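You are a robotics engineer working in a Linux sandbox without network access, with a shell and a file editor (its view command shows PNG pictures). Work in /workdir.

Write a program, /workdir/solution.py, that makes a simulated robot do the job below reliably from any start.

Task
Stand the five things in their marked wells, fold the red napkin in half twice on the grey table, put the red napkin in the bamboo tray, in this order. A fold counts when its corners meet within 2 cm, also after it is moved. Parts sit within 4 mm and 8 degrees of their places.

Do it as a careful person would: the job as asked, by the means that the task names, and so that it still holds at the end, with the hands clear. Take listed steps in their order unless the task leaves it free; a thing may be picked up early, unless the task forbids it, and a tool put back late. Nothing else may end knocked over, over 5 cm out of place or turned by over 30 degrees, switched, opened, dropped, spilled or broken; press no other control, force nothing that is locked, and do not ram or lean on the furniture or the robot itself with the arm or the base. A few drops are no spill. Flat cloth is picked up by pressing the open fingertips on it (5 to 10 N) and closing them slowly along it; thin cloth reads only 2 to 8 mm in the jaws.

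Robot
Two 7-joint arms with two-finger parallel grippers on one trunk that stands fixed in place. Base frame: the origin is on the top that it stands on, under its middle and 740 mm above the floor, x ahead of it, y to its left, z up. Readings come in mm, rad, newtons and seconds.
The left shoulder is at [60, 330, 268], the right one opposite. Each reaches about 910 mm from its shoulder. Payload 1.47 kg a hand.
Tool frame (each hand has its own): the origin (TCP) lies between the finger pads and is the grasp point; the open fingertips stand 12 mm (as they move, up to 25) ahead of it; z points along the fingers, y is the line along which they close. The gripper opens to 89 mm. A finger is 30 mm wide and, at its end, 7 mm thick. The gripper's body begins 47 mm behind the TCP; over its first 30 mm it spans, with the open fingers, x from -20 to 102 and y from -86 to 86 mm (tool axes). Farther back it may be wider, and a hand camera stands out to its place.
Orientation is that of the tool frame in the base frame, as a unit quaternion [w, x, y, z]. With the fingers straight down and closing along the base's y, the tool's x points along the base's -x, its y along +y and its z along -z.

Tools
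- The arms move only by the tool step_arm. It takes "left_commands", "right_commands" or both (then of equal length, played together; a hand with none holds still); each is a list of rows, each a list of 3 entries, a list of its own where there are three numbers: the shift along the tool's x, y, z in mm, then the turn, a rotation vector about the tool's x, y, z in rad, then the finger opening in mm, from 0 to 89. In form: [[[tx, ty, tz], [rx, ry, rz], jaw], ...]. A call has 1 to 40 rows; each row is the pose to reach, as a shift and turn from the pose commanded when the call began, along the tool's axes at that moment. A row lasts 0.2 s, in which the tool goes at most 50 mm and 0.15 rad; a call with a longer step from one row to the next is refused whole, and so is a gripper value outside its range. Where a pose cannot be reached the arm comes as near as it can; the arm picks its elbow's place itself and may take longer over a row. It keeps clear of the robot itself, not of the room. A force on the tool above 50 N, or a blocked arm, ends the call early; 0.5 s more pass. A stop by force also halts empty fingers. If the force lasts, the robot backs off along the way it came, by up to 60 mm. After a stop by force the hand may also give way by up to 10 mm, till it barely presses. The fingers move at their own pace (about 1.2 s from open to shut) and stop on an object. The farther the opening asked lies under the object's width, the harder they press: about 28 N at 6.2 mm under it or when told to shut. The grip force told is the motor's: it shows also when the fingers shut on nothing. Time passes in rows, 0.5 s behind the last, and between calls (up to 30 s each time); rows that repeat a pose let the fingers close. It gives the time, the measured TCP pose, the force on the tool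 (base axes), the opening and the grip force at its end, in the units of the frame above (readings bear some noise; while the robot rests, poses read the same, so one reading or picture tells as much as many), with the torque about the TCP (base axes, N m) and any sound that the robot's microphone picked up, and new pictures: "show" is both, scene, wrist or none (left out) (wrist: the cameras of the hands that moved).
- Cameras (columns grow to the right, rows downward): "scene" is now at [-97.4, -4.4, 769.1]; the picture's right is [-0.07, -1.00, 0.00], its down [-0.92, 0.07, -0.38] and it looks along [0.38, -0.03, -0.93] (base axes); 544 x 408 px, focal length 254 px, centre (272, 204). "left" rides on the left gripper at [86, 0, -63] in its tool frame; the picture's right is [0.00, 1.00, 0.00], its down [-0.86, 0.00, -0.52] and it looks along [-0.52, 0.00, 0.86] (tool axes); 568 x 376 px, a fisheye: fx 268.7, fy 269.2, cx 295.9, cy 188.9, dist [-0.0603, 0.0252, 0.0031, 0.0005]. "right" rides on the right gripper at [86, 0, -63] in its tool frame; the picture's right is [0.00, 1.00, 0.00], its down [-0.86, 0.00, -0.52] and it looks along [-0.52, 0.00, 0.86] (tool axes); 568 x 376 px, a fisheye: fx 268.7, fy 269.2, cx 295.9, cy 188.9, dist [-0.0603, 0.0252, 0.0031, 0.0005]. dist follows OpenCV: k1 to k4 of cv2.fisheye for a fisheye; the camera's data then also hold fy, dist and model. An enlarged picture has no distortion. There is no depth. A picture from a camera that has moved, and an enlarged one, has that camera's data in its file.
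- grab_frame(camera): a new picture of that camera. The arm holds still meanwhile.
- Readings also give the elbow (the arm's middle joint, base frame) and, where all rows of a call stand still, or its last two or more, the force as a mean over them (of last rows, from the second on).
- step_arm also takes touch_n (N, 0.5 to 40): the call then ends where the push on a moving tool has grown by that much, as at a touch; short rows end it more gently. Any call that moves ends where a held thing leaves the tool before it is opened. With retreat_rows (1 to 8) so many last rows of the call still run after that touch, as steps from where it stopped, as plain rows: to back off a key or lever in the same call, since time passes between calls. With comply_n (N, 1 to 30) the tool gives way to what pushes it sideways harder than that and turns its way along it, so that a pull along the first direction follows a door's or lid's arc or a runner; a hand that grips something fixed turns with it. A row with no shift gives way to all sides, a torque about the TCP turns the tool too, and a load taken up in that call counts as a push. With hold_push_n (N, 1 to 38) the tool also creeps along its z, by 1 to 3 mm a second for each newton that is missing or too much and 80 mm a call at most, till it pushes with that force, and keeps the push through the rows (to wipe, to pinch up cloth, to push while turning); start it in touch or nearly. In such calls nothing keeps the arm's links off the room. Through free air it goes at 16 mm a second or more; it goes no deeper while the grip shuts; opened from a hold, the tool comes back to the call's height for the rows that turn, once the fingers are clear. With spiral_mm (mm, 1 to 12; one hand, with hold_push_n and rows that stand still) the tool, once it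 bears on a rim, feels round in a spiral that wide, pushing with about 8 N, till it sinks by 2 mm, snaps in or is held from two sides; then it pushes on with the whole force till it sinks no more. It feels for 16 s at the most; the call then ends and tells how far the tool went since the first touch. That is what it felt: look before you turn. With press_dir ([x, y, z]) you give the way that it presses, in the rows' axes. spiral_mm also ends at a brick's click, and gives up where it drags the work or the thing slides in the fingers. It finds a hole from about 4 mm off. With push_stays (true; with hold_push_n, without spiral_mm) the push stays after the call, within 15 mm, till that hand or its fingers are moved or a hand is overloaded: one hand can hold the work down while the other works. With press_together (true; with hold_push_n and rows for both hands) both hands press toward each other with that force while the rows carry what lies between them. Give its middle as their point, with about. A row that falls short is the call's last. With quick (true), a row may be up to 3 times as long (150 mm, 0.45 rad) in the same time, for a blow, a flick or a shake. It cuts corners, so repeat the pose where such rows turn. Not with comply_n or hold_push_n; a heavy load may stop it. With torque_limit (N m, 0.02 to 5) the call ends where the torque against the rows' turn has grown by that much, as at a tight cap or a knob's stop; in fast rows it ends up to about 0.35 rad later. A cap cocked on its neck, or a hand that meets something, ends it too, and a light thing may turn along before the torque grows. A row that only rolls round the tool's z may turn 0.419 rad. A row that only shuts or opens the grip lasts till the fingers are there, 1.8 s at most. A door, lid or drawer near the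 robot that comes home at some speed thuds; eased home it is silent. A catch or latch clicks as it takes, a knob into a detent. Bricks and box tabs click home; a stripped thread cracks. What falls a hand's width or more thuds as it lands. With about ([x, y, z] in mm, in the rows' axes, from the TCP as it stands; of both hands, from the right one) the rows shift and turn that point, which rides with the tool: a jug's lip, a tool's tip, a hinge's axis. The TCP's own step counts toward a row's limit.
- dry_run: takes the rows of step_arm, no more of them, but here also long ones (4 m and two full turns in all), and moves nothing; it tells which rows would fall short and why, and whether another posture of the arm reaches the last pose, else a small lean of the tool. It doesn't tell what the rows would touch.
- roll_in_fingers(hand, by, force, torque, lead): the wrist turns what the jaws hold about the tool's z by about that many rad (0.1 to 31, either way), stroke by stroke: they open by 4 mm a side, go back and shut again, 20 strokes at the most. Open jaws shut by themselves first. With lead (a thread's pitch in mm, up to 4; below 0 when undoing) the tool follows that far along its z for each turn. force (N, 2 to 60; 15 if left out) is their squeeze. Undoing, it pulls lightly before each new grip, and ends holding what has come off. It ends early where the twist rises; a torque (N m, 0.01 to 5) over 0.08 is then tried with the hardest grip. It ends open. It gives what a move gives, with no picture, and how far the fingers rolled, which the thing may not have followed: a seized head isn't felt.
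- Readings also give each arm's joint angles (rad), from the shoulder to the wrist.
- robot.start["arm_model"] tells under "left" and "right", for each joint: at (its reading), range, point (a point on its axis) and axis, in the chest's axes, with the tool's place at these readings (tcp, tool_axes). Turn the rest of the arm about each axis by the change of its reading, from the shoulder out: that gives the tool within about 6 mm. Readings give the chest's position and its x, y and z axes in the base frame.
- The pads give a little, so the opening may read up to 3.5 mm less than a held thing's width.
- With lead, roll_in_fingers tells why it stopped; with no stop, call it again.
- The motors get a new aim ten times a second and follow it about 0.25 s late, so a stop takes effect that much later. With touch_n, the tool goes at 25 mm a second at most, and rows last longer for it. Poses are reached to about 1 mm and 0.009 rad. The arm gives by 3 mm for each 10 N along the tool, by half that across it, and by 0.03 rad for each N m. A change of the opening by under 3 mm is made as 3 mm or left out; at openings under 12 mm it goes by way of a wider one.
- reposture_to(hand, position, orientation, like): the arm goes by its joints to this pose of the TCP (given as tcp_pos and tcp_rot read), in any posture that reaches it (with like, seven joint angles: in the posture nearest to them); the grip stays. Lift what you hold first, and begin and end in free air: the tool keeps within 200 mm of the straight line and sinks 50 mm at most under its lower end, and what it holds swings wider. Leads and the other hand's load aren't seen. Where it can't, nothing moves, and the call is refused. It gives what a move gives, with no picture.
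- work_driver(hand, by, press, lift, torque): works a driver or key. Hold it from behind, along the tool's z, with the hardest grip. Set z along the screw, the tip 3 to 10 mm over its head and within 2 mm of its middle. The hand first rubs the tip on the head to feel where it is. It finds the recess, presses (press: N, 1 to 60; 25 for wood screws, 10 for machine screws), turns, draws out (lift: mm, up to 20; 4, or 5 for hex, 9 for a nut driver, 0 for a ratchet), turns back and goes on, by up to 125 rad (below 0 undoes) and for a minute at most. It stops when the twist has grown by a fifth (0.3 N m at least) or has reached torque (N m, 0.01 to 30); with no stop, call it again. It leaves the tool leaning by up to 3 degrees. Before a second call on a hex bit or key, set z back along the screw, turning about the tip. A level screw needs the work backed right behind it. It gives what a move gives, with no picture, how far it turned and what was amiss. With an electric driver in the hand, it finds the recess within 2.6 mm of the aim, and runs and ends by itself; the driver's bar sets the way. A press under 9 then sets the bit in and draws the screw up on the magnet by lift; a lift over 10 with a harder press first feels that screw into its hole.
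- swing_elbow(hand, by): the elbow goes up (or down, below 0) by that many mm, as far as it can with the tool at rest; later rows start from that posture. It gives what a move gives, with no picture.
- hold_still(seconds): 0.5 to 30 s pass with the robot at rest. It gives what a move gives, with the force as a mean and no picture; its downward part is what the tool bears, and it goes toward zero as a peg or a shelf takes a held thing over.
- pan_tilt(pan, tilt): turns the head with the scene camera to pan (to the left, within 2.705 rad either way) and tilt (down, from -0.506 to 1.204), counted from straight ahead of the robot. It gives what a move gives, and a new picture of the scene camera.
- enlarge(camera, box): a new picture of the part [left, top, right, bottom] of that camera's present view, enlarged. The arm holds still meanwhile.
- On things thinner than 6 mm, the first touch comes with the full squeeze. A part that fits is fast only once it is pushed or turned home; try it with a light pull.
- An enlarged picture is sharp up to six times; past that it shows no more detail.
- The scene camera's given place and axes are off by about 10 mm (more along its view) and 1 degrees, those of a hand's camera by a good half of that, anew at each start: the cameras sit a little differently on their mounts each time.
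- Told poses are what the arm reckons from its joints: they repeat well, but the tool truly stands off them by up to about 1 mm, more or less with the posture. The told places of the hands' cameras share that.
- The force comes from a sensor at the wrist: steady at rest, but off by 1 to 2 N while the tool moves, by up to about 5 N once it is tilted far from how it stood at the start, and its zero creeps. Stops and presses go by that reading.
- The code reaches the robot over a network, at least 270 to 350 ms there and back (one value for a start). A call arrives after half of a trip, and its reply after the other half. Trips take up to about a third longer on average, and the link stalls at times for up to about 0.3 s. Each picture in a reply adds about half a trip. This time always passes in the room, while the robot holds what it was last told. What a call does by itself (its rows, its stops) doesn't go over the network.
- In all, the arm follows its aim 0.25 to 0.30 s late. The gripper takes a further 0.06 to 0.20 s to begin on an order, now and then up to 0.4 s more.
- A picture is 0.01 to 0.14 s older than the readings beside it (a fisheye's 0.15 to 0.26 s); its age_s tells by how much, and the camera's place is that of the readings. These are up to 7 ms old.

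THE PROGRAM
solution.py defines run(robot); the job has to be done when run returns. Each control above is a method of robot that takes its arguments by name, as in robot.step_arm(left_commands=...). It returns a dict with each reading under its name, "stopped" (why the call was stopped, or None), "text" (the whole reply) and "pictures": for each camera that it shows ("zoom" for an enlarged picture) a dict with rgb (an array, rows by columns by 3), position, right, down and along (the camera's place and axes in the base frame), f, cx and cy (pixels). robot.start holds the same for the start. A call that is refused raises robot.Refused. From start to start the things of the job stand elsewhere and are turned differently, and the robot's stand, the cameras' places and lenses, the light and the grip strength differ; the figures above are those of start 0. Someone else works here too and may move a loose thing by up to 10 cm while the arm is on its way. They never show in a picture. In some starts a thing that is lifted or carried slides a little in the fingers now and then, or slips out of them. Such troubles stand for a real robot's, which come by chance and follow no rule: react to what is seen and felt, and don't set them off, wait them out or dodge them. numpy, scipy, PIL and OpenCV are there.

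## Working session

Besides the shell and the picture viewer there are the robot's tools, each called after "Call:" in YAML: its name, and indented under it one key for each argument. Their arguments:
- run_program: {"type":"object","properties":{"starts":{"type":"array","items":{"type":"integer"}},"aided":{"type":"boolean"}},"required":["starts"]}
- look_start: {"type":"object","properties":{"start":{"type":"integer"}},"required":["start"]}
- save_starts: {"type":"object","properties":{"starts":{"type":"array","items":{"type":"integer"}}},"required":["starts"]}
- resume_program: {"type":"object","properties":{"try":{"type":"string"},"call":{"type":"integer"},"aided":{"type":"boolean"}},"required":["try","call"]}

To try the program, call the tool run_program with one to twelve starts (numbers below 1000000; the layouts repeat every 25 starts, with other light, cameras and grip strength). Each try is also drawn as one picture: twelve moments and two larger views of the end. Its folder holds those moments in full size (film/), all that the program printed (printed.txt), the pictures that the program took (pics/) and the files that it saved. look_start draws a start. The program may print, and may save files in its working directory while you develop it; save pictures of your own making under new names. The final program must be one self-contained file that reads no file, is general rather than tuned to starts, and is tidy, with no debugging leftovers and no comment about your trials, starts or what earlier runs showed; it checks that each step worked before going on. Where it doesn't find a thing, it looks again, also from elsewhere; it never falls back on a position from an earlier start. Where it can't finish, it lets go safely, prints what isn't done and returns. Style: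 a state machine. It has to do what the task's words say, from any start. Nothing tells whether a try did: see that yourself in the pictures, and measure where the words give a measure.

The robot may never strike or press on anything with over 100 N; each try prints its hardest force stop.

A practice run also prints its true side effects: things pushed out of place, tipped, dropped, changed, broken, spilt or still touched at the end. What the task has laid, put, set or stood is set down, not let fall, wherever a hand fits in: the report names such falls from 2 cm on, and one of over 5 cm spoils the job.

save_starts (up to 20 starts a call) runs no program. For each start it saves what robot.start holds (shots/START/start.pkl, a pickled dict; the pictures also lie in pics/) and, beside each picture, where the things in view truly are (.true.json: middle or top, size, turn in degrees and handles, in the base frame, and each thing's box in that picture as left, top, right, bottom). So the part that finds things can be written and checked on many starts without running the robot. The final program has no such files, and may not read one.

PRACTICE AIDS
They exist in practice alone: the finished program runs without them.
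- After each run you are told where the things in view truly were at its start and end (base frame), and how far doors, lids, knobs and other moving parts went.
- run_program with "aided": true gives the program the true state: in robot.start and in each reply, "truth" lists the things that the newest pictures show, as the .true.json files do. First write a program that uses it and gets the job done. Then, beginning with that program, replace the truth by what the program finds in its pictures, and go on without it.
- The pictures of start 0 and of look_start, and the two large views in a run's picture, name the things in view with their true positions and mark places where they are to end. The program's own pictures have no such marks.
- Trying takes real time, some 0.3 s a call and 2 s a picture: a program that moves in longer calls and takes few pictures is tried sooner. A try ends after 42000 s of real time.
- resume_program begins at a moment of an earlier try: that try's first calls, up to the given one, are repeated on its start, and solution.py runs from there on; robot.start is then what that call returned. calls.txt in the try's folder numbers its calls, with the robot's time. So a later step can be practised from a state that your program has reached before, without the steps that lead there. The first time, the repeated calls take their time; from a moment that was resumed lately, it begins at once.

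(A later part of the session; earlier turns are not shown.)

```bash
cd /workdir; cat src/e_hands.py
```

```text
# ---------------------------------------------------------------- handling cloth

PINCH_OPENING = 44.0
PINCH_FORCE = 6.0
CORNER_INSET = 34.0     # of a pinch, along the edge that it closes along
NEAREST = 138.0         # that the two hands come to each other
STRIP_X = 318.0         # the middle of the strip along y on which the napkin is laid
ASIDE = pose_of((400, -480), 300, PI)  # where the right hand waits
SETTLED = "held thing"  # is in the reason for a stop also when cloth only settles in the fingers
SHOULDERS = {"left": np.array([60, 330, 268]), "right": np.array([60, -330, 268])}

# A stage is a dict with a pose for each hand that takes part in a move.


def goals_of(*stages):
    return {hand: [stage[hand] for stage in stages] for hand in stages[0]}


def middle_of(stage):
    return np.mean([pose[:2] for pose in stage.values()], axis=0)


def span_of(stage):
    """From the right hand to the left one; zero if only one takes part."""
    poses = list(stage.values())
    return poses[0][:2] - poses[-1][:2]


def lifted(stage, by):
    return {hand: raised(pose, by) for hand, pose in stage.items()}


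def widened(stage, apart):
    """The stage with the hands that far apart."""
    middle, scale = middle_of(stage), apart / max(length(span_of(stage)), 1.0)
    return {hand: shifted(pose, (pose[:2] - middle) * (scale - 1)) for hand, pose in stage.items()}


def stage_of(rig, hands):
    return {hand: rig.pose(hand) for hand in hands}


def tip_pose(xy, z, heading, swing=(0.0, 0.0), opening=0.0):
    """The pose that has the fingertips' middle at a place. swing is the way they lean, and how far."""
    pose = pose_of(xy, z, heading, *turned(swing, -heading))
    pose[:3] -= finger_length(opening) * axes_of(pose)[:, 2]
    return pose


def eased_pose(hand, xy, z, heading, swing=(0.0, 0.0), reach=615):
    """The same for shut fingers; near to a shoulder, or far from its own, the hand leans to ease the reach."""
    wrist = np.r_[xy - 270 * np.sin(swing), z + 270 * np.cos(length(swing))]
    own, other = wrist - SHOULDERS[hand], (wrist - SHOULDERS[hand] * (1, -1, 1))[:2]
    excess = max(0.0, length(own) - reach) + min(0.0, length(own[:2]) - min(222 + z / 2, 310))
    ease = excess * unit(angle_of(own)) + min(0.0, length(other) - 165) * unit(angle_of(other))
    return tip_pose(xy, z, heading, swing + ease / 250)


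def level_pose(hand, xy, z, heading):
    """The same, but the hand only pitches, so that both fingertips can bear on the table."""
    swings = np.outer(sorted(np.linspace(-0.52, 0.52, 53), key=abs), unit(heading))
    swing = swings[np.minimum(length(xy - 270 * np.sin(swings) - SHOULDERS[hand][:2]), 232).argmax()]
    return tip_pose(xy, z + 15 * length(swing), heading, swing)


def over_cloth(xy, heading):
    return tip_pose(xy, 10.0, heading)


def below(stage):
    """The hands upright over the cloth, with their fingertips where the stage has them."""
    return {hand: over_cloth((pose[:3] + FINGERTIP * axes_of(pose)[:, 2])[:2], pose[3])
            for hand, pose in stage.items()}


def aloft(stage, z, swing=(0.0, 0.0)):
    """The stage at that height. A hand that reaches far across leans, so that its wrist stays on its own side."""
    def leaning(hand, y):
        side = np.sign(SHOULDERS[hand][1])
        return np.array(swing) - (0, side * np.clip((-side * y - 120) / 330, 0, 0.35))

    return {hand: eased_pose(hand, pose[:2], z, pose[3], leaning(hand, pose[1])) for hand, pose in stage.items()}


def bearing(stage, z=10.0):
    return {hand: level_pose(hand, pose[:2], z, pose[3]) for hand, pose in stage.items()}


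def holds_cloth(rig, hand):
    return rig.jaw[hand] == 0 and 0.5 < rig.gap(hand) < 16


def carry_cloth(rig, stages, stride):
    """Takes held cloth through the stages; one on the way that an arm cannot quite reach is passed by."""
    for _ in range(len(stages) + 1):
        stopped = rig.play(rig.lines(goals_of(*stages), stride))
        if stopped and SETTLED not in stopped or not all(holds_cloth(rig, hand) for hand in stages[0]):
            raise Trouble(stopped or "a hand does not hold the napkin")
        misses = [max(length(rig.measured(hand)[0] - pose[:3]) for hand, pose in stage.items()) for stage in stages]
        if misses[-1] < (3 if stopped else 20):
            return
        stages = stages[np.argmin(misses) + 1:] or stages[-1:]
    raise Trouble("a hand fell short with the napkin")


def lift_off(rig, hands, aside=(0, 0)):
    poses = {hand: shifted(rig.pose(hand), aside) for hand in hands}
    stages = [lifted(poses, 12), aloft(below(poses), 75), aloft(below(poses), 150)]
    try:
        rig.move(goals_of(*stages), 35)
    except Trouble:
        rig.move(goals_of(lifted(stage_of(rig, hands), 40), stages[-1]), 35)


def take_up_position(rig, stages, opening):
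    """Brings the hands to the first stage. Returns whether the robot can go on through the others."""
    try:
        rig.park_left()
        rig.travel("right", stages[0].get("right", ASIDE), opening)
        if "left" in stages[0]:
            rig.travel("left", stages[0]["left"], opening)
    except Trouble:
        return False
    return rig.reaches(goals_of(*stages))


# ---- pinching it up from the table

@dataclass
class Course:
    """How hanging cloth is laid out: the hands go from start along way, sinking, and it trails them."""
    start: np.ndarray
    way: float
    profile: tuple      # how far along, and how high, the fingertips are at each stage
    heading: float      # of the hands, or the opposite of it
    lean: float = 0.0   # of the fingers toward the trailing cloth, at the end
    drift: float = 0.0  # of the start along x, for each mm that the hands are apart


def along_the_table(end, way, drop, drag, heading, **others):
    """For cloth that hangs drop below the fingertips. Its lower edge is dragged, so as not to curl under."""
    profile = ((0, drop + 25), (10, drop + 12), (drag - 5, drop - 9), (drag + 30, drop - 29),
               (drag + drop - 20, 34), (drag + drop, 15))
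    return Course(end - (drag + drop) * unit(way), way, profile, heading, **others)


def over_the_edge(front, y):
    """Toward the robot from beyond the table, whose edge strokes out what is turned under."""
    profile = ((0, SIDE), (0, 140), (55, 125), (150, 60), (SIDE + 12, 28), (SIDE + 37, 15))
    return Course(np.array([front + 45, y]), PI, profile, 0.0)


@dataclass
class Handling:
    """A plan for pinching the cloth, lifting it and laying it out anew."""
    pinches: dict
    course: Course
    apart: float = 0.0  # the hands, when they have pinched
    widest: float = 0.0  # and at the most, when they have pulled the cloth taut

    @property
    def strokes(self):
        """Whether the cloth is drawn over the table's edge."""
        return self.course.way == PI

    def swung(self, share, apart):
        """The hands on their way from the pinches (share 0) round to the course's start (share 1)."""
        course, stage, turn = self.course, widened(self.pinches, apart), 0.0
        middle, start = middle_of(stage), course.start + (course.drift * apart, 0)
        if len(stage) == 2:
            turn = (course.way + PI / 4) % PI - PI / 4 - wrap(angle_of(span_of(stage)) - PI / 2)
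        return {hand: over_cloth(middle + share * (start - middle) + turned(pose[:2] - middle, share * turn),
                                 pose[3] + share * (turn + wrap(2 * (course.heading - pose[3] - turn)) / 2))
                for hand, pose in stage.items()}

    def lifting(self):
        return [aloft(self.swung(share, self.apart - 4), 20 + rise * (self.course.profile[0][1] - 20))
                for share, rise in ((0, 0.2), (0, 0.5), (0.08, 0.8), (0.3, 1), (0.65, 1), (1, 1))]

    def laying(self, apart):
        course, hanging = self.course, self.swung(1, apart)
        way, run = unit(course.way), course.profile[-1][0]
        return [aloft({hand: shifted(pose, ahead * way) for hand, pose in hanging.items()},
                      z, -course.lean * ahead / run * way) for ahead, z in course.profile]

    def stages(self):
        laying = self.laying(self.widest)
        return [aloft(self.pinches, 150), bearing(self.pinches), bearing(widened(self.pinches, self.apart)),
                *self.lifting(), *laying, bearing(below(laying[-1]))]

    def turned_hands(self):
        """The same plan for each way round that the hands can be."""
        for turns in product((0, PI), repeat=len(self.pinches)):
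            yield replace(self, pinches={hand: pose + [0, 0, 0, turn, 0, 0]
                                         for (hand, pose), turn in zip(self.pinches.items(), turns)})


def roomiest(rig, plans, obstacles):
    """Those ways to carry out the plans that the arms can follow, the roomiest first."""
    plans = [way for plan in plans for way in plan.turned_hands()]
    rooms = [rig.room_along(goals_of(*plan.stages()), obstacles) for plan in plans]
    return [plans[i] for i in np.argsort(rooms)[::-1] if rooms[i] > 9]


def edge_pinch(place, along, side):
    """A pinch that closes along an edge, which has the cloth to its left (side 1) or right (-1)."""
    inward = along + side * PI / 2
    return over_cloth(place + 14 * unit(inward), inward)


def corner_pinch(tip, side):
    """A pinch at a tip, on the edge that leaves it (side 1) or comes to it (-1)."""
    return edge_pinch(tip.place + CORNER_INSET * unit(tip.edges[side]), tip.edges[side], side)


def spreadings(one, other, widest, front, limit):
    """Plans for laying the cloth out, same face up and short of y = limit, by two pinches in their
    order on the outline: over the table's edge, and either way along the table."""
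    drop, apart = SIDE - 30, max(length(one[:2] - other[:2]) - PINCH_OPENING, NEAREST)
    courses = [over_the_edge(front, limit - SIDE / 2),
               *[along_the_table(np.array([front - 74, y]), way, drop, 45, PI / 2, drift=-0.5)
                 for y, way in ((limit - drop - 43, -PI / 2), (limit - 25, PI / 2))]]
    return [Handling(dict(zip(HANDS, order)), course, apart, max(widest, apart))
            for order, course in zip(((one, other), (one, other), (other, one)), courses)]


def side_spreadings(first, second, front, limit):
    """By the two corners of a side that lies smooth."""
    one, other = corner_pinch(first, 1), corner_pinch(second, -1)
    return spreadings(one, other, length(one[:2] - other[:2]) - PINCH_OPENING + 25, front, limit)


def rough_spreadings(outline, first, second, inset, front, limit):
    """By the edge between two tips. Only the surer corner is pinched itself, for a tip that is a fold
    would keep its crease; the other hand stays inset from its tip."""
    edge, steps = stretch(outline, first, second), int(inset / OUTLINE_STEP)
    pinches, run = [], len(edge) * OUTLINE_STEP - PINCH_OPENING
    for tip, other, side in ((first, second, 1), (second, first, -1)):
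        if tip.trust > other.trust:
            pinches.append(corner_pinch(tip, side))
            run -= CORNER_INSET
        else:
            place, way, _ = fit_line(edge[::side][steps - 10:steps + 11])
            pinches.append(edge_pinch(place, angle_of(way), side))
            run -= inset
    roomy = length(pinches[0][:2] - pinches[1][:2]) > NEAREST and run > NEAREST
    return spreadings(*pinches, min(run + 50, SIDE - 80), front, limit) if roomy else []


def draggings(pinch, limit):
    """By one hand; a corner comes to lie at the trailing end."""
    course = along_the_table(np.array([STRIP_X, limit - 25]), PI / 2, SIDE + 40, 45, PI / 2)
    return [Handling({hand: pinch}, course) for hand in HANDS]


def halvings(ends, limit):
    """Plans for lifting the cloth by the line between two places on its edges, so that it hangs
    doubled and taut, and for laying it down short of y = limit."""
    along = angle_of(ends[1] - ends[0])
    poses = [over_cloth(end + side * 16 * unit(along), along) for end, side in zip(ends, (1, -1))]
    apart, drop, drag = length(poses[0][:2] - poses[1][:2]), (SIDE - PINCH_OPENING) / 2, 75
    course = along_the_table(np.array([STRIP_X, limit + 6 - drag - drop]), -PI / 2, drop, drag, 0.0, lean=0.5)
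    return [Handling(dict(zip(HANDS, order)), course, apart, apart + 2) for order in (poses, poses[::-1])]


def work_on_cloth(rig, start, end, openings, force):
    """Goes from one stage to the other, and from one opening to the other, with the fingertips pressed down.

    Returns why it stopped, or None.
    """
    farthest = max(length((end[hand] - start[hand])[:4] * (1, 1, 0, 60)) for hand in start)
    shares = np.r_[np.zeros(8), np.linspace(0, 1, int(max(np.ptp(openings) / 4, farthest / 6)) + 2)[1:], 1]
    jaws = openings[0] + shares * (openings[1] - openings[0])
    stages = [{hand: raised(pose + share * (end[hand] - pose), finger_length(jaw) - finger_length(jaws[0]))
               for hand, pose in start.items()} for share, jaw in zip(shares, jaws)]
    return rig.play(goals_of(*stages), dict.fromkeys(start, jaws), hold_push_n=force)


def take_hold(rig, plan):
    """Shuts the fingertips along the cloth, which raises a ridge; a hand that gets none tries again."""
    pinches, drawn = bearing(plan.pinches), bearing(widened(plan.pinches, plan.apart))
    for opening in PINCH_OPENING + np.array([0, 6, 14]):
        rig.move(goals_of(lifted(pinches, 25), pinches), 35, opening)
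        if work_on_cloth(rig, pinches, drawn, (opening, 0), PINCH_FORCE):
            rig.set_jaws(pinches, 0)
        rig.play(goals_of(lifted(stage_of(rig, pinches), 14)))
        pinches = {hand: pose for hand, pose in pinches.items() if not 1.35 < rig.gap(hand) < 16}
        if not pinches:
            return
        rig.set_jaws(pinches, opening)
    raise Trouble("the napkin does not come up in the fingers")


def smooth_out(rig, hands):
    """Undoes the pinches. The hands come down inward, so that the loose ends trail outward; then the
    fingers open pressed on the cloth, and the outer ones draw the ridges out."""
    stage, opening = below(stage_of(rig, hands)), PINCH_OPENING + 12
    apart = length(span_of(stage))
    start = bearing(widened(stage, apart - 14), 4)
    rig.play(rig.lines(goals_of(bearing(stage, 14), start), 6))
    work_on_cloth(rig, start, bearing(widened(stage, apart + opening + 3), 4), (0, opening), 4)


def ironings(corner, middle):
    """For each way round, stages for the shut right fingers: just clear of the flat cloth, they brush
    a curled corner outward and end over it."""
    outward = angle_of(corner - middle)
    for side in (1, -1):
        poses = [eased_pose("right", corner - inset * unit(outward), z, outward + side * PI / 2)
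                 for inset, z in ((60, 150), (60, 25), (52, 4.5), (13, 4.5))]
        yield [{"right": raised(pose, np.abs(pose[4:]) @ (15, 7))} for pose in poses]


# ---- taking it by its faces where it juts over the table's front edge

OVERHANG = 25.0
EDGE_OPENING = 84.0
SCOOP_LEAN = 0.68
SCOOP_HEIGHT = 11.0
OUTWARD = {"left": PI / 2, "right": -PI / 2}    # headings that keep the cameras apart


def side_places(side, inward=0.0):
    """For each hand, a place by one end of a side of the folded cloth, which runs from right to left."""
    along = angle_of(side[1] - side[0])
    return {hand: side.mean(0) + out * unit(along) + inward * unit(along + PI / 2)
            for hand, out in zip(HANDS, (66.5, -66.5))}


def leaning_stage(places, z, lean, opening=0.0):
    """The hands side by side, leaning toward -x, each with its lower fingertip at its place
    and its upper one clear of the table."""
    stage = {}
    for hand, place in places.items():
        inward = np.array([-np.sign(lean), 0.0, 0.0]) * opening / 2
        pose = eased_pose(hand, place + inward[:2], z, OUTWARD[hand], np.array([-lean, 0.0]), 640)
        _, across, ahead = axes_of(pose).T
        upward = across * np.sign(across[2]) * opening / 2
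        pose[:3] += (FINGERTIP - finger_length(opening)) * ahead + upward - inward
        stage[hand] = raised(pose, max(0.0, SCOOP_HEIGHT - z - 2 * upward[2]))
    return stage


def moved(places, x, y=0.0):
    return {hand: place + (x, y) for hand, place in places.items()}


def between(places, others, share):
    return {hand: place + share * (others[hand] - place) for hand, place in places.items()}


def pressing_stage(side, inward):
    """The hands over the cloth, that far inward of the two ends of a side, where they can slide it."""
    turn = angle_of(side[1] - side[0]) - PI / 2
    return {hand: raised(over_cloth(place, OUTWARD[hand] + turn), 6)
            for hand, place in side_places(side, inward).items()}


def scooping(places):
    """Stages that bring a finger of each hand down past the jutting cloth, in under it, and up to the
    places; the last three brush the cloth outward and upward, so that it comes to lie along the pads."""
    sweep = ((-3, -41), (6, -20), (8, 6), (0, SCOOP_HEIGHT))
    return ([leaning_stage(moved(places, 40), z, 0.35, EDGE_OPENING) for z in (130, -17)]
            + [leaning_stage(moved(places, out), z, SCOOP_LEAN, EDGE_OPENING) for out, z in sweep])


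def scoop_up(rig, places):
    """Lifts the jutting cloth on one finger of each hand, and shuts the other on it."""
    stages, jaws = scooping(places), np.r_[np.linspace(EDGE_OPENING, 0, 13)[1:], 0, 0]
    rig.move(goals_of(*stages[1:3]), 22)
    rig.move(goals_of(*stages[3:]), 8)
    stages = [leaning_stage(places, SCOOP_HEIGHT, SCOOP_LEAN, jaw) for jaw in jaws]
    if rig.play(goals_of(*stages), dict.fromkeys(places, jaws)):
        rig.move(goals_of(stages[-1]), 5)


def turning_over(start, end):
    """Stages that carry the held end in an arc over the rest of the cloth; the third is the highest."""
    return [leaning_stage(between(start, end, share), z, lean) for share, z, lean in (
        (0.07, 48, 0.4), (0.22, 95, 0.3), (0.45, 120, 0.15), (0.7, 104, 0), (0.9, 58, -0.15), (1, 16, -0.2))]


def stowing(start, end):
    """Stages that lift the folded cloth clear, take it over the tray and draw it out on its floor."""
    hang = SIDE / 2 - OVERHANG
    over = moved(end, -hang - 20)
    return [leaning_stage(places, z, 0.4) for places, z in (
        (moved(start, -12), 50), (moved(start, -45), 125), (moved(start, -85), hang + 50),
        (between(moved(start, -85), over, 0.5), hang + 55), (over, hang + 45), (moved(over, 3), hang + 12),
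        (moved(over, 50), hang - 22), (moved(end, -30), 50), (end, TRAY_FLOOR + 15))]


def let_go(rig, places, z, lean):
    """Draws the lower finger out from under the cloth's end, which settles, and lifts the hands."""
    shares, back = np.linspace(0, 1, 7)[1:], 30 * np.sign(lean)
    stages = [leaning_stage(moved(places, share * back), z, lean, 28 * share) for share in shares]
    rig.play(goals_of(*stages), dict.fromkeys(places, 28 * shares))
    rig.move(goals_of(leaning_stage(moved(places, 1.15 * back), z + 20, lean, 28),
                      leaning_stage(moved(places, back), 75, lean, 28),
                      leaning_stage(moved(places, 40 if lean < 0 else 0), HOVER, 0.2, 28)), 25)
```

```bash
cd /workdir; sed -n 1,330p src/f_job.py
```

```text
# ---------------------------------------------------------------- the job

# Poses of the right hand from which its camera looks.
LOOKOUTS = (pose_of((323, -200), 315, PI, 0.3), pose_of((452, -80), 322, PI, 0.41),
            pose_of((323, 100), 315, PI, 0.3))
OVERVIEWS = (pose_of((510, -330), 250, 2.85, 0.92), pose_of((440, -540), 260, 2.05, 0.92),
             pose_of((450, -100), 260, -2.1, 0.92))
WELL_VIEWS = (((-50, -20), 130, -0.3, 0.0), ((-90, -60), 140, 1.7, 0.6), ((-10, -40), 170, 2.97, 0.54))

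WELL_ORDER = (3, 4, 2, 1, 0)    # in which the fingers have room beside the filled wells
SEATED = 8.0                    # a thing that stops no higher than this over its seat is in its well
PARTLY_OPEN = 0.55 * SIDE ** 2  # the area that such a napkin covers
NEARLY_OPEN = 0.97 * SIDE ** 2
FLAT = 0.55                     # the trust in a corner that does not curl
FRONT_RIGHT = -PI / 4           # where the folded napkin's loose corners are to lie, seen from its middle
MOST_TROUBLES = 14
MOST_HANDLINGS = 8
MOST_SPREADS = 18
MOST_SCOOPS = 3


class Job:
    """The state machine: each state is a method that returns the next one."""

    def __init__(self, robot):
        self.rig = Rig(robot)
        self.troubles = 0
        self.handlings = 0              # of fallen things
        self.tray = None                # x, y, turn
        self.wells = {}                 # label: number of its well
        self.waiting = list(KINDS)      # the things that are not in their wells yet
        self.places = {}                # kind: where it stands on the table
        self.in_doubt = False           # whether a thing may have fallen
        self.fallen = None              # kind, place, turn
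        self.cloth = None               # places that the napkin covers meanwhile
        self.held = None                # the thing in the right hand
        self.grip = None                # the pose in which it was gripped
        self.upright = None             # its axis, in the tool frame
        self.front = None               # the x of the table's front edge
        self.areas = []                 # that the napkin covered before each spreading
        self.last_hold = np.zeros(2)    # where the hands last let go of the napkin
        self.repeats = 0                # how often in a row they have held that side
        self.stroked = False            # whether it was last drawn over the table's edge
        self.ironed = False             # whether its corners have been pressed flat since it was laid out
        self.folds = 0
        self.loose = 0.0                # the way from the twice folded napkin's middle to its loose corners
        self.slides = 0
        self.scoops = 0                 # that were let go again
        self.outline = None
        self.tips = []
        self.corners = None             # of the folded napkin
        self.stowed = False

    def run(self):
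        state = self.locate_tray
        while state:
            try:
                state = state()
            except (Trouble, self.rig.robot.Refused) as trouble:
                print("Trouble:", trouble)
                self.troubles += 1
                state = self.recover if self.troubles <= MOST_TROUBLES + 2 else None
        self.report()

    def report(self):
        undone = [f"the {kind.name} is not in its well" for kind in self.waiting]
        undone += ["the napkin is not folded twice"] * (self.folds < 2)
        undone += ["the napkin is not in the tray"] * (not self.stowed)
        print("Not done: " + "; ".join(undone) + "." if undone else "The job is done.")

    # ---- after trouble

    def recover(self):
        """Sets down what the hands hold, lifts them clear, and starts over from looking."""
        rig = self.rig
        if self.held and self.still_held():
            self.put_back()
        self.held, self.in_doubt = None, True
        if any(holds_cloth(rig, hand) for hand in HANDS):
            self.lay_down()
        for hand in HANDS:
            if rig.gap(hand) < 80:
                rig.set_jaws([hand], min(89.0, max(30.0, rig.gap(hand) + 14)))
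        rig.play(rig.lines({hand: [hovering(rig.pose(hand))] for hand in HANDS}, 25))
        return self.locate_tray if self.troubles < MOST_TROUBLES else None

    def still_held(self):
        return abs(self.rig.gap("right") - 2 * self.held.radius + 1) < 4.5

    def put_back(self):
        """Stands the held thing where it was taken from or, if there is no way there, where the hand is."""
        rig, pose = self.rig, self.rig.pose("right")
        way = carry_poses(self.held, self.grip, self.well_of(self.held), pose[3])
        by_the_middle = [way[1]] if pose[1] > way[1][1] else []
        try:
            rig.move({"right": [raised(pose, max(0.0, way[0][2] - pose[2]))]}, 30)
            for stop in (*by_the_middle, way[0]):
                rig.travel("right", raised(stop, 40))
            rig.move({"right": [raised(self.grip, 30)]}, 30)
        except Trouble as trouble:
            print("Trouble:", trouble)
        pose = rig.pose("right")
        rig.feel({"right": [raised(pose, self.grip[2] - 8 - pose[2])]}, 3, 3)

    def lay_down(self):
        """Lowers cloth that still hangs in the fingers onto the free part of the table."""
        rig = self.rig
        stage = stage_of(rig, [hand for hand in HANDS if holds_cloth(rig, hand)])
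        for hand in set(HANDS) - set(stage):
            rig.play(rig.lines({hand: [raised(rig.pose(hand), 60)]}))
            rig.park_left() if hand == "left" else rig.travel(hand, ASIDE)
        shift = (STRIP_X, self.free_limit() - 170) - middle_of(stage)
        high = {hand: eased_pose(hand, pose[:2], max(pose[2], 330), pose[3]) for hand, pose in stage.items()}
        over, low = [{hand: eased_pose(hand, pose[:2] + shift + (0, on), z, pose[3]) for hand, pose in stage.items()}
                     for on, z in ((-60, 330), (90, 80))]
        rig.play(rig.lines(goals_of(high, over, low), 35))
        rig.feel(goals_of(lifted(stage_of(rig, stage), -62)), 5, 5)

    # ---- the tray

    def sight_tray(self):
        """Finds the tray roughly; a closer measure of it is kept unless it has moved."""
        self.rig.park_left()
        for pose in (*LOOKOUTS[::-1], *OVERVIEWS):
            self.rig.travel("right", pose, 89)
            tray = find_tray(self.rig.look("right"))
            if tray is not None:
                if self.tray is None or length((tray - self.tray) * (1, 1, 150)) > 14:
                    self.tray = tray
                return
        raise Trouble("the tray does not show")

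    def locate_tray(self):
        self.sight_tray()
        return self.measure_wells if self.waiting else self.feel_table_edge

    def measure_wells(self):
        """Sees the empty wells from three sides, which also tells how the hand's camera sits."""
        rig, sightings, fix = self.rig, [], self.rig.fix["right"]
        empty = [self.wells[kind.label] for kind in self.waiting] if self.wells else list(range(5))
        for offset, z, heading, pitch in WELL_VIEWS:
            pose = pose_of(on_tray(self.tray, offset), z, heading + self.tray[2], pitch)
            rig.travel("right", hovering(pose) if len(empty) < 5 else pose, 89)
            wells, reach = on_tray(self.tray, WELLS), 14 if sightings or self.wells else 35
            around = corners_of(wells.min(0) - reach - 25, wells.max(0) + reach + 25)
            view = rig.look("right", at_height(around, WELL_TOP))
            found = find_wells(view, self.tray, empty, reach)
            if len(found) >= (1 if self.wells else 3):
                sightings.append((view, list(found), view.project(at_height(list(found.values()), WELL_TOP))))
                self.tray, rig.fix["right"], miss = calibrate(sightings, self.tray, fix, bool(self.wells))
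                if miss > 3:
                    rig.fix["right"] = fix
                    raise Trouble("the wells do not lie in their row")
        if len(sightings) < (1 if self.wells else 3):
            raise Trouble("the wells do not show")
        self.wells = self.wells or read_labels(view, self.tray)
        self.waiting.sort(key=lambda kind: WELL_ORDER.index(self.wells[kind.label]))
        return self.survey_things

    def well_of(self, kind):
        return on_tray(self.tray, WELLS[self.wells[kind.label]])

    # ---- the five things

    def survey_things(self):
        """Finds the things that are still to be placed. In doubt it looks farther, and for fallen ones too."""
        self.fallen = None
        views, plan = [], Plan((-56, -560), (540, self.tray[1] + 125 if self.in_doubt else 60), 2.0)
        free = np.all([length(plan.places - post) > radius for post, radius in (
            ((0, 0), 120), (self.rig.arms["left"].foot, 145), (self.rig.arms["right"].foot, 75),
            *[(self.well_of(kind), 38) for kind in KINDS if kind not in self.waiting])], axis=0)
        for pose in OVERVIEWS + LOOKOUTS * self.in_doubt:
            self.rig.travel("right", pose, 89)
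            views.append(self.rig.look("right"))
        self.places = find_things(views, self.waiting, plan, free & (plan.places[..., 0] > 40))
        missing = [kind for kind in self.waiting if kind not in self.places]
        if not self.in_doubt:
            self.in_doubt = bool(missing)
            return self.survey_things if missing else self.pick
        lying = {kind: find_fallen(views, kind, plan, free, np.radians(np.arange(0, 180, 12)))
                 for kind in missing or self.waiting[:1]}
        kind = max(lying, key=lambda kind: lying[kind][0])
        if lying[kind][0] > LEAST_LYING_SCORE + 0.07 * (not missing):
            self.places.pop(kind, None)
            self.fallen, self.cloth = (kind, *lying[kind][1:]), CLOTH_PLAN.places[red_patches(views[-2], 10.0) > 0]
            return self.stand_up
        if not self.places:
            raise Trouble(f"the {kind.name} does not show")
        return self.pick

    def floor_at(self, place):
        if beyond_tray(self.tray, place) > 0:
            return 0.0
        return TRAY_FLOOR if turned(place - self.tray[:2], -self.tray[2])[0] > TRAY_OPEN[0, 0] else WELL_TOP

    def obstacles(self):
        """The things that stand on the table or in their wells, as (kind, place, floor)."""
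        return ([(kind, place, 0.0) for kind, place in self.places.items()]
                + [(kind, self.well_of(kind), TRAY_FLOOR) for kind in KINDS if kind not in self.waiting])

    def has_room(self, kind, pose):
        """Whether the right hand can come down to the pose, open for the kind."""
        arm = self.rig.arms["right"]
        if clearance(pose, kind.opening, self.obstacles()) < 4 or arm.foot_room(pose, kind.opening) < FOOT_ROOM:
            return False
        postures = [arm.posture(stop) for stop in (pose, hovering(pose))]
        return all(joints is not None and room_between(arm.balls(joints), MAST_BALLS) > 0 for joints in postures)

    def free_spots(self, kind):
        """Places on the bare table, each with a heading for the hand, the roomiest first."""
        rated = []
        for spot in Plan((200, -380), (441, self.free_limit() - 40), 40.0).places.reshape(-1, 2):
            room = min([length(self.cloth - spot).min(initial=200) - 30]
                       + [length(place - spot) - other.radius - 40 for other, place, _ in self.obstacles()])
            for heading in np.arange(12) * PI / 6 if room > 8 else ():
                hand = clearance(stood_up(kind, spot, heading), 89, self.obstacles())
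                rated.append((min(room, hand, 45) - 0.05 * length(spot - (360, -300)), spot, heading))
        return [(spot, heading) for _, spot, heading in sorted(rated, key=lambda entry: -entry[0])]

    def grip_for_fallen(self):
        """Looks at the fallen thing's ends. Returns a grip, and whether that is the one to stand it up by."""
        rig, (kind, place, turn) = self.rig, self.fallen
        floor, ways = self.floor_at(place), []
        for pitch, heading in product((FALLEN_PITCH, 0.1, 0.5, 0.85), (turn, turn + PI)):
            grip = fallen_grip(kind, place, floor, heading, pitch)
            if not self.has_room(kind, grip) or ways and pitch != FALLEN_PITCH:
                continue
            rig.travel("right", hovering(grip), kind.opening)
            rig.move({"right": [raised(grip, 85)]})
            view = rig.look("right")
            rig.move({"right": [hovering(grip)]})
            plan = Plan(place - 70, place + 71, 2.0)
            near = np.all(np.abs(turned(plan.places - place, -heading)) < (22, 12), axis=-1)
            score, *closer = find_fallen([view], kind, plan, near, heading + np.radians(np.arange(-20, 21, 5)), floor)
            seen, heading = closer if score > LEAST_LYING_SCORE else (place, heading)
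            seen = seen - 0.7 * turned(seen - place, -heading)[0] * unit(heading)
            marks = end_marks(view, kind, seen, floor, heading) if pitch == FALLEN_PITCH else 0.0
            ways.append((marks, fallen_grip(kind, seen, floor, heading, pitch)))
        if not ways:
            raise Trouble(f"there is no way to grip the fallen {kind.name}")
        marks, grip = max(ways, key=lambda way: way[0])
        return grip, len(ways) == 2 or marks > LEAST_MARKS

    def way_to_free_spot(self, kind, grip, standing):
        """Poses that take a fallen thing to where it stands, or lies with both its ends in reach."""
        rig = self.rig
        for spot, heading in self.free_spots(kind):
            heading = grip[3] + wrap(heading - grip[3])
            goal = stood_up(kind, spot, heading) if standing else fallen_grip(kind, spot, 0.0, heading, grip[4])
            later = [] if standing else [fallen_grip(kind, spot, 0.0, heading + turn) for turn in (0, PI)]
            way = [hovering(grip), hovering(goal), raised(goal, 16)]
            if all(self.has_room(kind, pose) for pose in (goal, *later)) and rig.can_follow("right", way):
                return way
        raise Trouble(f"there is no room for the fallen {kind.name}")

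    def stand_up(self):
        """Stands the fallen thing on a free spot; if its top is out of reach, first lays it there.
        Where there is no room for that, another thing is taken to its well first."""
        rig, kind = self.rig, self.fallen[0]
        try:
            grip, standing = self.grip_for_fallen()
            rig.travel("right", hovering(grip), kind.opening)
            if not rig.can_follow("right", [grip]):
                rig.repose("right", rig.arms["right"].posture(hovering(grip)))
            way = self.way_to_free_spot(kind, grip, standing)
        except Trouble:
            if self.places:
                return self.pick
            raise
        rig.move({"right": [raised(grip, 30)]}, 25)
        rig.feel({"right": [grip]}, 4, 4)
        rig.set_jaws(["right"], 2 * kind.radius - 8)
        self.held, self.grip = kind, rig.pose("right")
        if not self.still_held():
            raise Trouble(f"the {kind.name} is not in the fingers")
        rig.move({"right": way}, 30)
        rig.feel({"right": [raised(way[-1], -32)]}, 3, 3)
        rig.set_jaws(["right"], kind.opening)
        self.held, back = None, approach_pose(rig.pose("right"))
        rig.move({"right": [back, hovering(back)]}, 25)
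        self.handlings += 1
        return self.survey_things if self.handlings < MOST_HANDLINGS else None

    def approach(self):
        """Brings the open hand near a thing that it can grip. Returns its kind, hold and heading."""
        rig, placing = self.rig, PLACING_HEADING + self.tray[2]
        for kind, place in self.places.items():
            others = [entry for entry in self.obstacles() if entry[0] is not kind]
            others += lying_posts(*self.fallen) if self.fallen else []
            ways = ways_to_grip(rig.arms["right"], kind, place, others, self.well_of(kind), placing)
            for hold, heading in islice(ways, 12):
                grip = grip_pose(hold, place, self.floor_at(place), heading)
                try:
                    rig.travel("right", approach_pose(grip), kind.opening)
                except Trouble:
                    continue
                carry = carry_poses(hold, grip, self.well_of(kind), placing)
                if rig.reaches({"right": [raised(grip, 40), grip, *carry[:2]]}):
                    return kind, hold, heading
        raise Trouble("there is no way to grip a thing")

    def pick(self):
        rig = self.rig
        kind, hold, heading = self.approach()
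        floor = self.floor_at(self.places[kind])
        place = trace_top(rig.look("right"), kind, self.places[kind], floor, 10.0)
        if place is None:
            raise Trouble(f"the {kind.name} is not where it was seen")
        self.grip = grip_pose(hold, place, floor, heading)
        rig.move({"right": [raised(self.grip, 60), self.grip]}, 22)
        rig.set_jaws(["right"], 2 * kind.radius - 8)
        self.held, self.upright = hold, rig.measured("right")[1].T @ UP
        if not self.still_held():
            raise Trouble(f"the {kind.name} is not in the fingers")
        return self.carry

    def carry(self):
        way = carry_poses(self.held, self.grip, self.well_of(self.held), PLACING_HEADING + self.tray[2])
        self.rig.move({"right": way}, 35)
        if not self.still_held():
            raise Trouble(f"the {self.held.name} has left the fingers")
        return self.place

    def aim_at_well(self):
        """The pose that has the held thing's foot over its well, from one picture of both."""
        rig, kind = self.rig, self.held
        number, pose = self.wells[kind.label], rig.pose("right")
        top = pose[:2] + kind.reach * unit(pose[3])
```

```bash
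cd /workdir; sed -n 330,650p src/f_job.py
```

```text
        top = pose[:2] + kind.reach * unit(pose[3])
        view = rig.look("right", np.vstack([
            at_height(top + ring(8) * (kind.top + 10), CARRY_HEIGHT + kind.height),
            at_height(self.well_of(kind) + ring(8) * (kind.top + 20), WELL_TOP)]))
        well = find_wells(view, self.tray, [number], 6).get(number)
        top = trace_top(view, kind, top, CARRY_HEIGHT, 6.0, np.ones(view.rgb.shape[:2], np.float32))
        if well is None or top is None:
            raise Trouble(f"the {kind.name} and its well do not both show")
        self.tray[:2] += well - self.well_of(kind)
        foot = top - kind.height * (rig.measured("right")[1] @ self.upright)[:2]
        return shifted(pose, well - foot)

    def lower_to(self, seat):
        """Lowers the held thing by touch, more firmly once it has entered its well. Returns what is lacking."""
        for force in (3, 9):
            self.rig.feel({"right": [raised(seat, -4)]}, 2.5, force)
            if not self.still_held():
                raise Trouble(f"the {self.held.name} has left the fingers")
            lacking = self.rig.measured("right")[0][2] - seat[2]
            if not SEATED < lacking < WELL_TOP - TRAY_FLOOR - 4.5:
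                break
        return lacking

    def place(self):
        """Stands the thing in its well; where it meets the rim, it is tried round the spot where it sank farthest."""
        rig, kind, above = self.rig, self.held, self.aim_at_well()
        low = raised(above, WELL_TOP + 8 - CARRY_HEIGHT)
        rig.move({"right": [above, raised(low, 10)]}, 25)
        least, offsets = np.inf, [np.zeros(2)]
        while offsets:
            offset = offsets.pop(0)
            rig.move({"right": [shifted(low, offset)]}, 5)
            lacking = self.lower_to(raised(shifted(above, offset), TRAY_FLOOR - CARRY_HEIGHT))
            if lacking < SEATED:
                rig.set_jaws(["right"], 2 * kind.radius + 12)
                rig.move({"right": [shifted(above, offset)]}, 25)
                return self.check_seat
            rig.move({"right": [shifted(low, offset)]}, 10)
            if lacking < least - 2:
                least, offsets = lacking, [*(offset + 2.0 * ring(6)), *(offset + 4.2 * ring(10))]
        raise Trouble(f"the {kind.name} does not go into its well")

    def check_seat(self):
        """Looks for the thing's top over its well, from farther back if it does not show."""
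        rig, kind, self.held = self.rig, self.held, None
        pose = rig.pose("right")
        for back, up in ((0, 0), (40, 20), (20, 70)):
            rig.travel("right", raised(shifted(pose, -back * unit(pose[3])), up), 89 if back else None)
            top = trace_top(rig.look("right"), kind, self.well_of(kind), TRAY_FLOOR, 5.0)
            if top is not None and length(top - self.well_of(kind)) < 5:
                self.waiting, self.in_doubt = [other for other in self.waiting if other.name != kind.name], False
                return self.survey_things if self.waiting else self.feel_table_edge
        raise Trouble(f"the {kind.name} does not show in its well")

    # ---- the napkin

    def free_limit(self):
        """The y up to which the table is free for the napkin."""
        return min(100.0, on_tray(self.tray, corners_of(-TRAY_SIZE / 2, TRAY_SIZE / 2))[:, 1].min() - 35)

    def feel_table_edge(self):
        """Finds the table's front edge with the side of the shut fingers."""
        rig, y = self.rig, self.free_limit() - 300
        for x in () if self.front else (540, 590, 640):
            below = tip_pose((x, y), -10, 0.0)
            rig.travel("right", hovering(below), 0)
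            rig.move({"right": [raised(below, 45)]})
            if not rig.feel({"right": [below]}, 5, 3) and rig.feel({"right": [shifted(below, (-110, 0))]}, 4, 2):
                self.front = rig.measured("right")[0][0] - 15
            rig.move({"right": [shifted(raised(rig.pose("right"), 6), (6, 0)), hovering(rig.pose("right"))]})
            if self.front:
                break
        if not self.front:
            raise Trouble("the table's front edge is not to be felt")
        return self.survey_napkin

    def seated(self):
        """Balls round the things in their wells."""
        return np.c_[at_height(on_tray(self.tray, WELLS), 52), WELL_RADII + 10]

    def safe_ways(self, plans):
        """The ways to carry out the plans that keep the hands off the tray and what stands in it."""
        rim = evenly(on_tray(self.tray, corners_of(*TRAY_OPEN)), 5.0)
        return roomiest(self.rig, [plan for plan in plans if all(
            pose[0] + 12 + 16 * abs(np.sin(pose[3])) < self.front and length(rim - pose[:2]).min() > 42
            for pose in plan.pinches.values())], self.seated())

    def napkin_outlines(self, poses, count, z=1.0):
        """The napkin's outline from that many of the poses."""
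        self.rig.park_left()
        outlines = []
        for pose in (*poses, *OVERVIEWS):
            self.rig.travel("right", pose, 89)
            outline = napkin_outline(self.rig.look("right"), z)
            outlines += [] if outline is None else [outline]
            if len(outlines) == count:
                return outlines
        raise Trouble("the napkin does not show")

    def survey_napkin(self):
        """Checks whether the napkin lies open, unless it has been folded."""
        if self.folds:
            return self.survey_folds
        first, self.outline, last = self.napkin_outlines(LOOKOUTS, 3)
        self.tips = tips_of(self.outline, (first, last))
        slack = max(0, sum(area > NEARLY_OPEN for area in self.areas) - 2)
        if not self.ironed and lies_open(self.outline, self.tips, self.stroked, slack + 6):
            return self.iron
        return self.fold_once if lies_open(self.outline, self.tips, self.stroked, slack) else self.spread

    def survey_folds(self):
        """Checks the folds that were made, and whether the napkin lies ready to be taken by its faces."""
        self.outline, = self.napkin_outlines(LOOKOUTS[1:], 1, 2.0 * self.folds)
        self.corners = folded_corners(self.outline, self.folds, self.front)
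        if self.corners is None:
            self.folds = 0
            return self.survey_napkin
        if self.folds == 2:
            self.loose += min((wrap(angle_of(corner - self.corners.mean(0)) - self.loose)
                               for corner in self.corners), key=abs)
            if abs(self.loose - FRONT_RIGHT) > 0.45:
                return self.turn_round
        if length(self.corners[:2] - self.jutting_side()).max() > 4 + self.slides:
            return self.slide_out
        self.slides = 0
        return self.fold_again if self.folds == 1 else self.stow

    def reach_for(self, plans):
        """Brings the hands over the pinches of the first plan that the robot can carry out."""
        for plan in islice(plans, 10):
            if take_up_position(self.rig, plan.stages(), PINCH_OPENING):
                self.check_unmoved(next(reversed(plan.pinches)))
                return plan
        return None

    def check_unmoved(self, hand):
        flat = self.folds or area_of(self.outline) > NEARLY_OPEN
        if has_moved(self.rig.look(hand), self.outline, 25 if flat else 55):
            raise Trouble("the napkin is not where it was seen")

    def times_held(self, plan):
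        return self.repeats * (length(middle_of(plan.pinches) - self.last_hold) < 70)

    def ways_to_spread(self):
        """By a smooth side, over the table's edge if it can be; or else by what seems an edge; where
        that has not helped for a while, with one hand. A side that was just held would keep its flaws."""
        outline, table = self.outline, (self.front, self.free_limit())
        plans = [(doubt + 18 * (not plan.strokes) + 25 * self.times_held(plan) * (self.stroked >= plan.strokes), plan)
                 for doubt, *pair in smooth_sides(outline, self.tips)
                 for plan in side_spreadings(*pair, *table) if self.times_held(plan) < 2]
        for _, plan in sorted(plans, key=lambda entry: entry[0]):
            yield from self.safe_ways([plan])[:2]
        if len(self.areas) % 4 or max(self.areas[-2:]) > PARTLY_OPEN:
            for insets, held in (((55, 80), 0), ((55, 105), 1)):
                for pair, inset in product(likely_edges(outline, self.tips)[:7], insets):
                    for plan in rough_spreadings(outline, *pair, inset, *table):
                        if self.times_held(plan) <= held and (self.areas[-1] > PARTLY_OPEN or not plan.strokes):
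                            yield from self.safe_ways([plan])[:1]
        for tip in sorted(self.tips, key=lambda tip: -tip.trust):
            yield from self.safe_ways(draggings(corner_pinch(tip, 1), table[1]))[:1]
        yield from self.safe_ways(draggings(over_cloth(outline.mean(0), PI / 2), table[1]))

    def spread(self):
        """Hangs the napkin from an edge, pulls it taut and lays it out on the table."""
        rig = self.rig
        self.areas.append(area_of(self.outline))
        if len(self.areas) > MOST_SPREADS:
            return None
        plan = self.reach_for(self.ways_to_spread())
        if plan is None:
            raise Trouble("there is no way to take hold of the napkin")
        self.stroked = False
        take_hold(rig, plan)
        carry_cloth(rig, plan.lifting(), 45)
        rig.feel(goals_of(plan.laying(plan.widest)[0]), 4, 2.5)
        taut = length(span_of(below(stage_of(rig, plan.pinches))))
        carry_cloth(rig, plan.laying(taut - 5), 35)
        self.repeats, self.last_hold = self.times_held(plan) + 1, middle_of(stage_of(rig, plan.pinches))
        smooth_out(rig, plan.pinches)
        lift_off(rig, plan.pinches)
        self.stroked, self.ironed = plan.strokes, False
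        return self.survey_napkin

    def iron(self):
        """Presses those corners of the open napkin flat that seem to curl up."""
        rig, corners = self.rig, square_of(self.outline)[0]
        for corner in corners:
            ways = [way for way in ironings(corner, corners.mean(0))
                    if trust_at(corner, self.tips) < FLAT and rig.room_along(goals_of(*way), self.seated()) > 0]
            way = next((way for way in ways if take_up_position(rig, way, 0)), None)
            if way:
                self.check_unmoved("right")
                rig.move(goals_of(way[1]), 35)
                rig.feel(goals_of(*way[2:]), 5, 6)
                work_on_cloth(rig, *[stage_of(rig, ["right"])] * 2, (0, 0), 5)
                lift_off(rig, ["right"])
        self.ironed = True
        return self.survey_napkin

    def fold_once(self):
        """Lifts the napkin by its middle line and lays it down doubled, along x."""
        rig = self.rig
        plan = self.reach_for(way for ends in middle_lines(self.outline, self.tips)
                              for way in self.safe_ways(halvings(ends, self.free_limit()))[:2])
        if plan is None:
            return self.spread
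        self.stroked = False
        take_hold(rig, plan)
        carry_cloth(rig, plan.lifting(), 25)
        carry_cloth(rig, plan.laying(plan.widest), 25)
        self.repeats, self.last_hold = 2, middle_of(stage_of(rig, HANDS))
        rig.set_jaws(HANDS, 26)
        self.folds, self.scoops = 1, 0
        lift_off(rig, HANDS, (0, -26))
        return self.survey_napkin

    def jutting_side(self):
        """Where the folded napkin's front side has to lie to be taken by its faces."""
        side, x = self.corners[:2], self.front + OVERHANG
        middle, half = np.clip(side[:, 1].mean(), -45, self.free_limit() - 90), length(side[1] - side[0]) / 2
        return np.array([[x, middle - half], [x, middle + half]])

    def slide_out(self):
        """Presses on the folded napkin and slides it until its end juts over the table's front edge."""
        rig, side, goal = self.rig, self.corners[:2], self.jutting_side()
        self.slides += 1
        inward = SIDE / self.folds - 50 if (side - goal)[:, 0].mean() > 0 else goal[0, 0] - self.front + 24
        start, end = pressing_stage(side, inward), pressing_stage(goal, inward)
        if not take_up_position(rig, [lifted(start, 125), start, end], 30):
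            self.folds = 0
            raise Trouble("there is no way to slide the napkin")
        self.check_unmoved("right")
        rig.move(goals_of(lifted(start, 25), start), 35)
        work_on_cloth(rig, start, end, (30, 30), 4)
        lift_off(rig, HANDS)
        return self.survey_napkin

    def take_jutting_end(self, loose):
        """Returns where the fingertips hold the napkin's front end; loose is the hand at its loose corners.

        Where a hand misses layers, or that one has them bunched, they let go again and None is returned.
        """
        rig = self.rig
        places = {hand: np.array([self.front + 5, y]) for hand, (_, y) in side_places(self.corners[:2]).items()}
        if not take_up_position(rig, scooping(places), EDGE_OPENING):
            raise Trouble("the hands cannot reach under the napkin")
        self.check_unmoved("right")
        scoop_up(rig, places)
        excess = {hand: rig.gap(hand) - LAYER * 2 ** self.folds for hand in HANDS}
        if min(excess.values()) > -0.7 * self.folds and (excess[loose] < 2.2 or self.scoops >= MOST_SCOOPS):
            self.scoops = 0
            return places
        let_go(rig, places, SCOOP_HEIGHT, SCOOP_LEAN)
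        self.scoops += 1
        if self.scoops > MOST_SCOOPS:
            raise Trouble("the napkin's layers are not in the fingers")
        return None

    def fold_again(self):
        """Turns the jutting end over, so that its loose corners come onto those of the other end.

        What the fingers have drawn in while they shut shows in how far the other end has followed.
        A third layer in the left hand is a corner that was turned in: then the napkin is folded anew.
        """
        rig, places = self.rig, side_places(self.corners[:1:-1])
        head, tail = [edges_at(self.outline, corner) for corner in self.corners[1:3]]
        head[0] = max(head[0], tail[0] + SIDE + 1)
        start = self.take_jutting_end("left")
        if start is None:
            return self.survey_napkin
        thickness = rig.gap("left")
        end = moved(places, *(tail - places["left"] + (head - start["left"]) * (1, -1) + (5, 0)))
        carry_cloth(rig, turning_over(start, moved(end, 16))[:3], 25)
        outline = napkin_outline(rig.look("right"), 2.0)
        drawn = np.zeros(2) if outline is None else edges_at(outline, tail + (8, 0)) - tail
        end = moved(end, 2 * drawn[0], drawn[1])
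        carry_cloth(rig, turning_over(start, end)[3:], 25)
        turned_in = (thickness + rig.gap("left")) / 2 > 2.9 * LAYER
        let_go(rig, end, 16, -0.2)
        self.folds, self.loose = 0 if turned_in else 2, FRONT_RIGHT + PI
        return self.survey_napkin

    def turn_round(self):
        """Presses on the twice folded napkin and turns it until its loose corners lie in front."""
        rig, middle, lack = self.rig, self.corners.mean(0), self.loose - FRONT_RIGHT
        turn = 1.1 * lack + 0.25 * np.sign(lack)    # the cloth lags behind the fingertips
        heading = angle_of(middle - rig.arms["right"].foot) + turn / 2
        start, *way, end = [{"right": over_cloth(middle, heading - share * turn)} for share in (0, 0.4, 0.75, 1)]
        if not take_up_position(rig, [lifted(start, 125), start, *way], EDGE_OPENING):
            raise Trouble("there is no way to turn the napkin")
        self.check_unmoved("right")
        rig.move(goals_of(lifted(start, 25), start), 35)
        work_on_cloth(rig, start, end, (EDGE_OPENING, EDGE_OPENING), 5)
        self.loose = FRONT_RIGHT + 0.06 * lack
        lift_off(rig, start)
        return self.survey_napkin

    def stow(self):
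        """Takes the folded napkin by its loose corners and lays it in the tray."""
        rig = self.rig
        self.sight_tray()
        start = self.take_jutting_end("right")
        if start is None:
            return self.survey_napkin
        x = 116 - (self.corners[:2, 0].mean() - self.front)
        end = side_places(on_tray(self.tray, np.array([[x, -103], [x, 63]])))
        carry_cloth(rig, stowing(start, end), 28)
        let_go(rig, end, TRAY_FLOOR + 15, 0.4)
        return self.check_tray

    def check_tray(self):
        outline, = self.napkin_outlines(LOOKOUTS[::-1], 1, TRAY_FLOOR + 4)
        self.stowed = beyond_tray(self.tray, outline).max() < 5 and folded_corners(outline, 2, self.front) is not None
        return None if self.stowed else self.survey_napkin


def run(robot):
    Job(robot).run()
```

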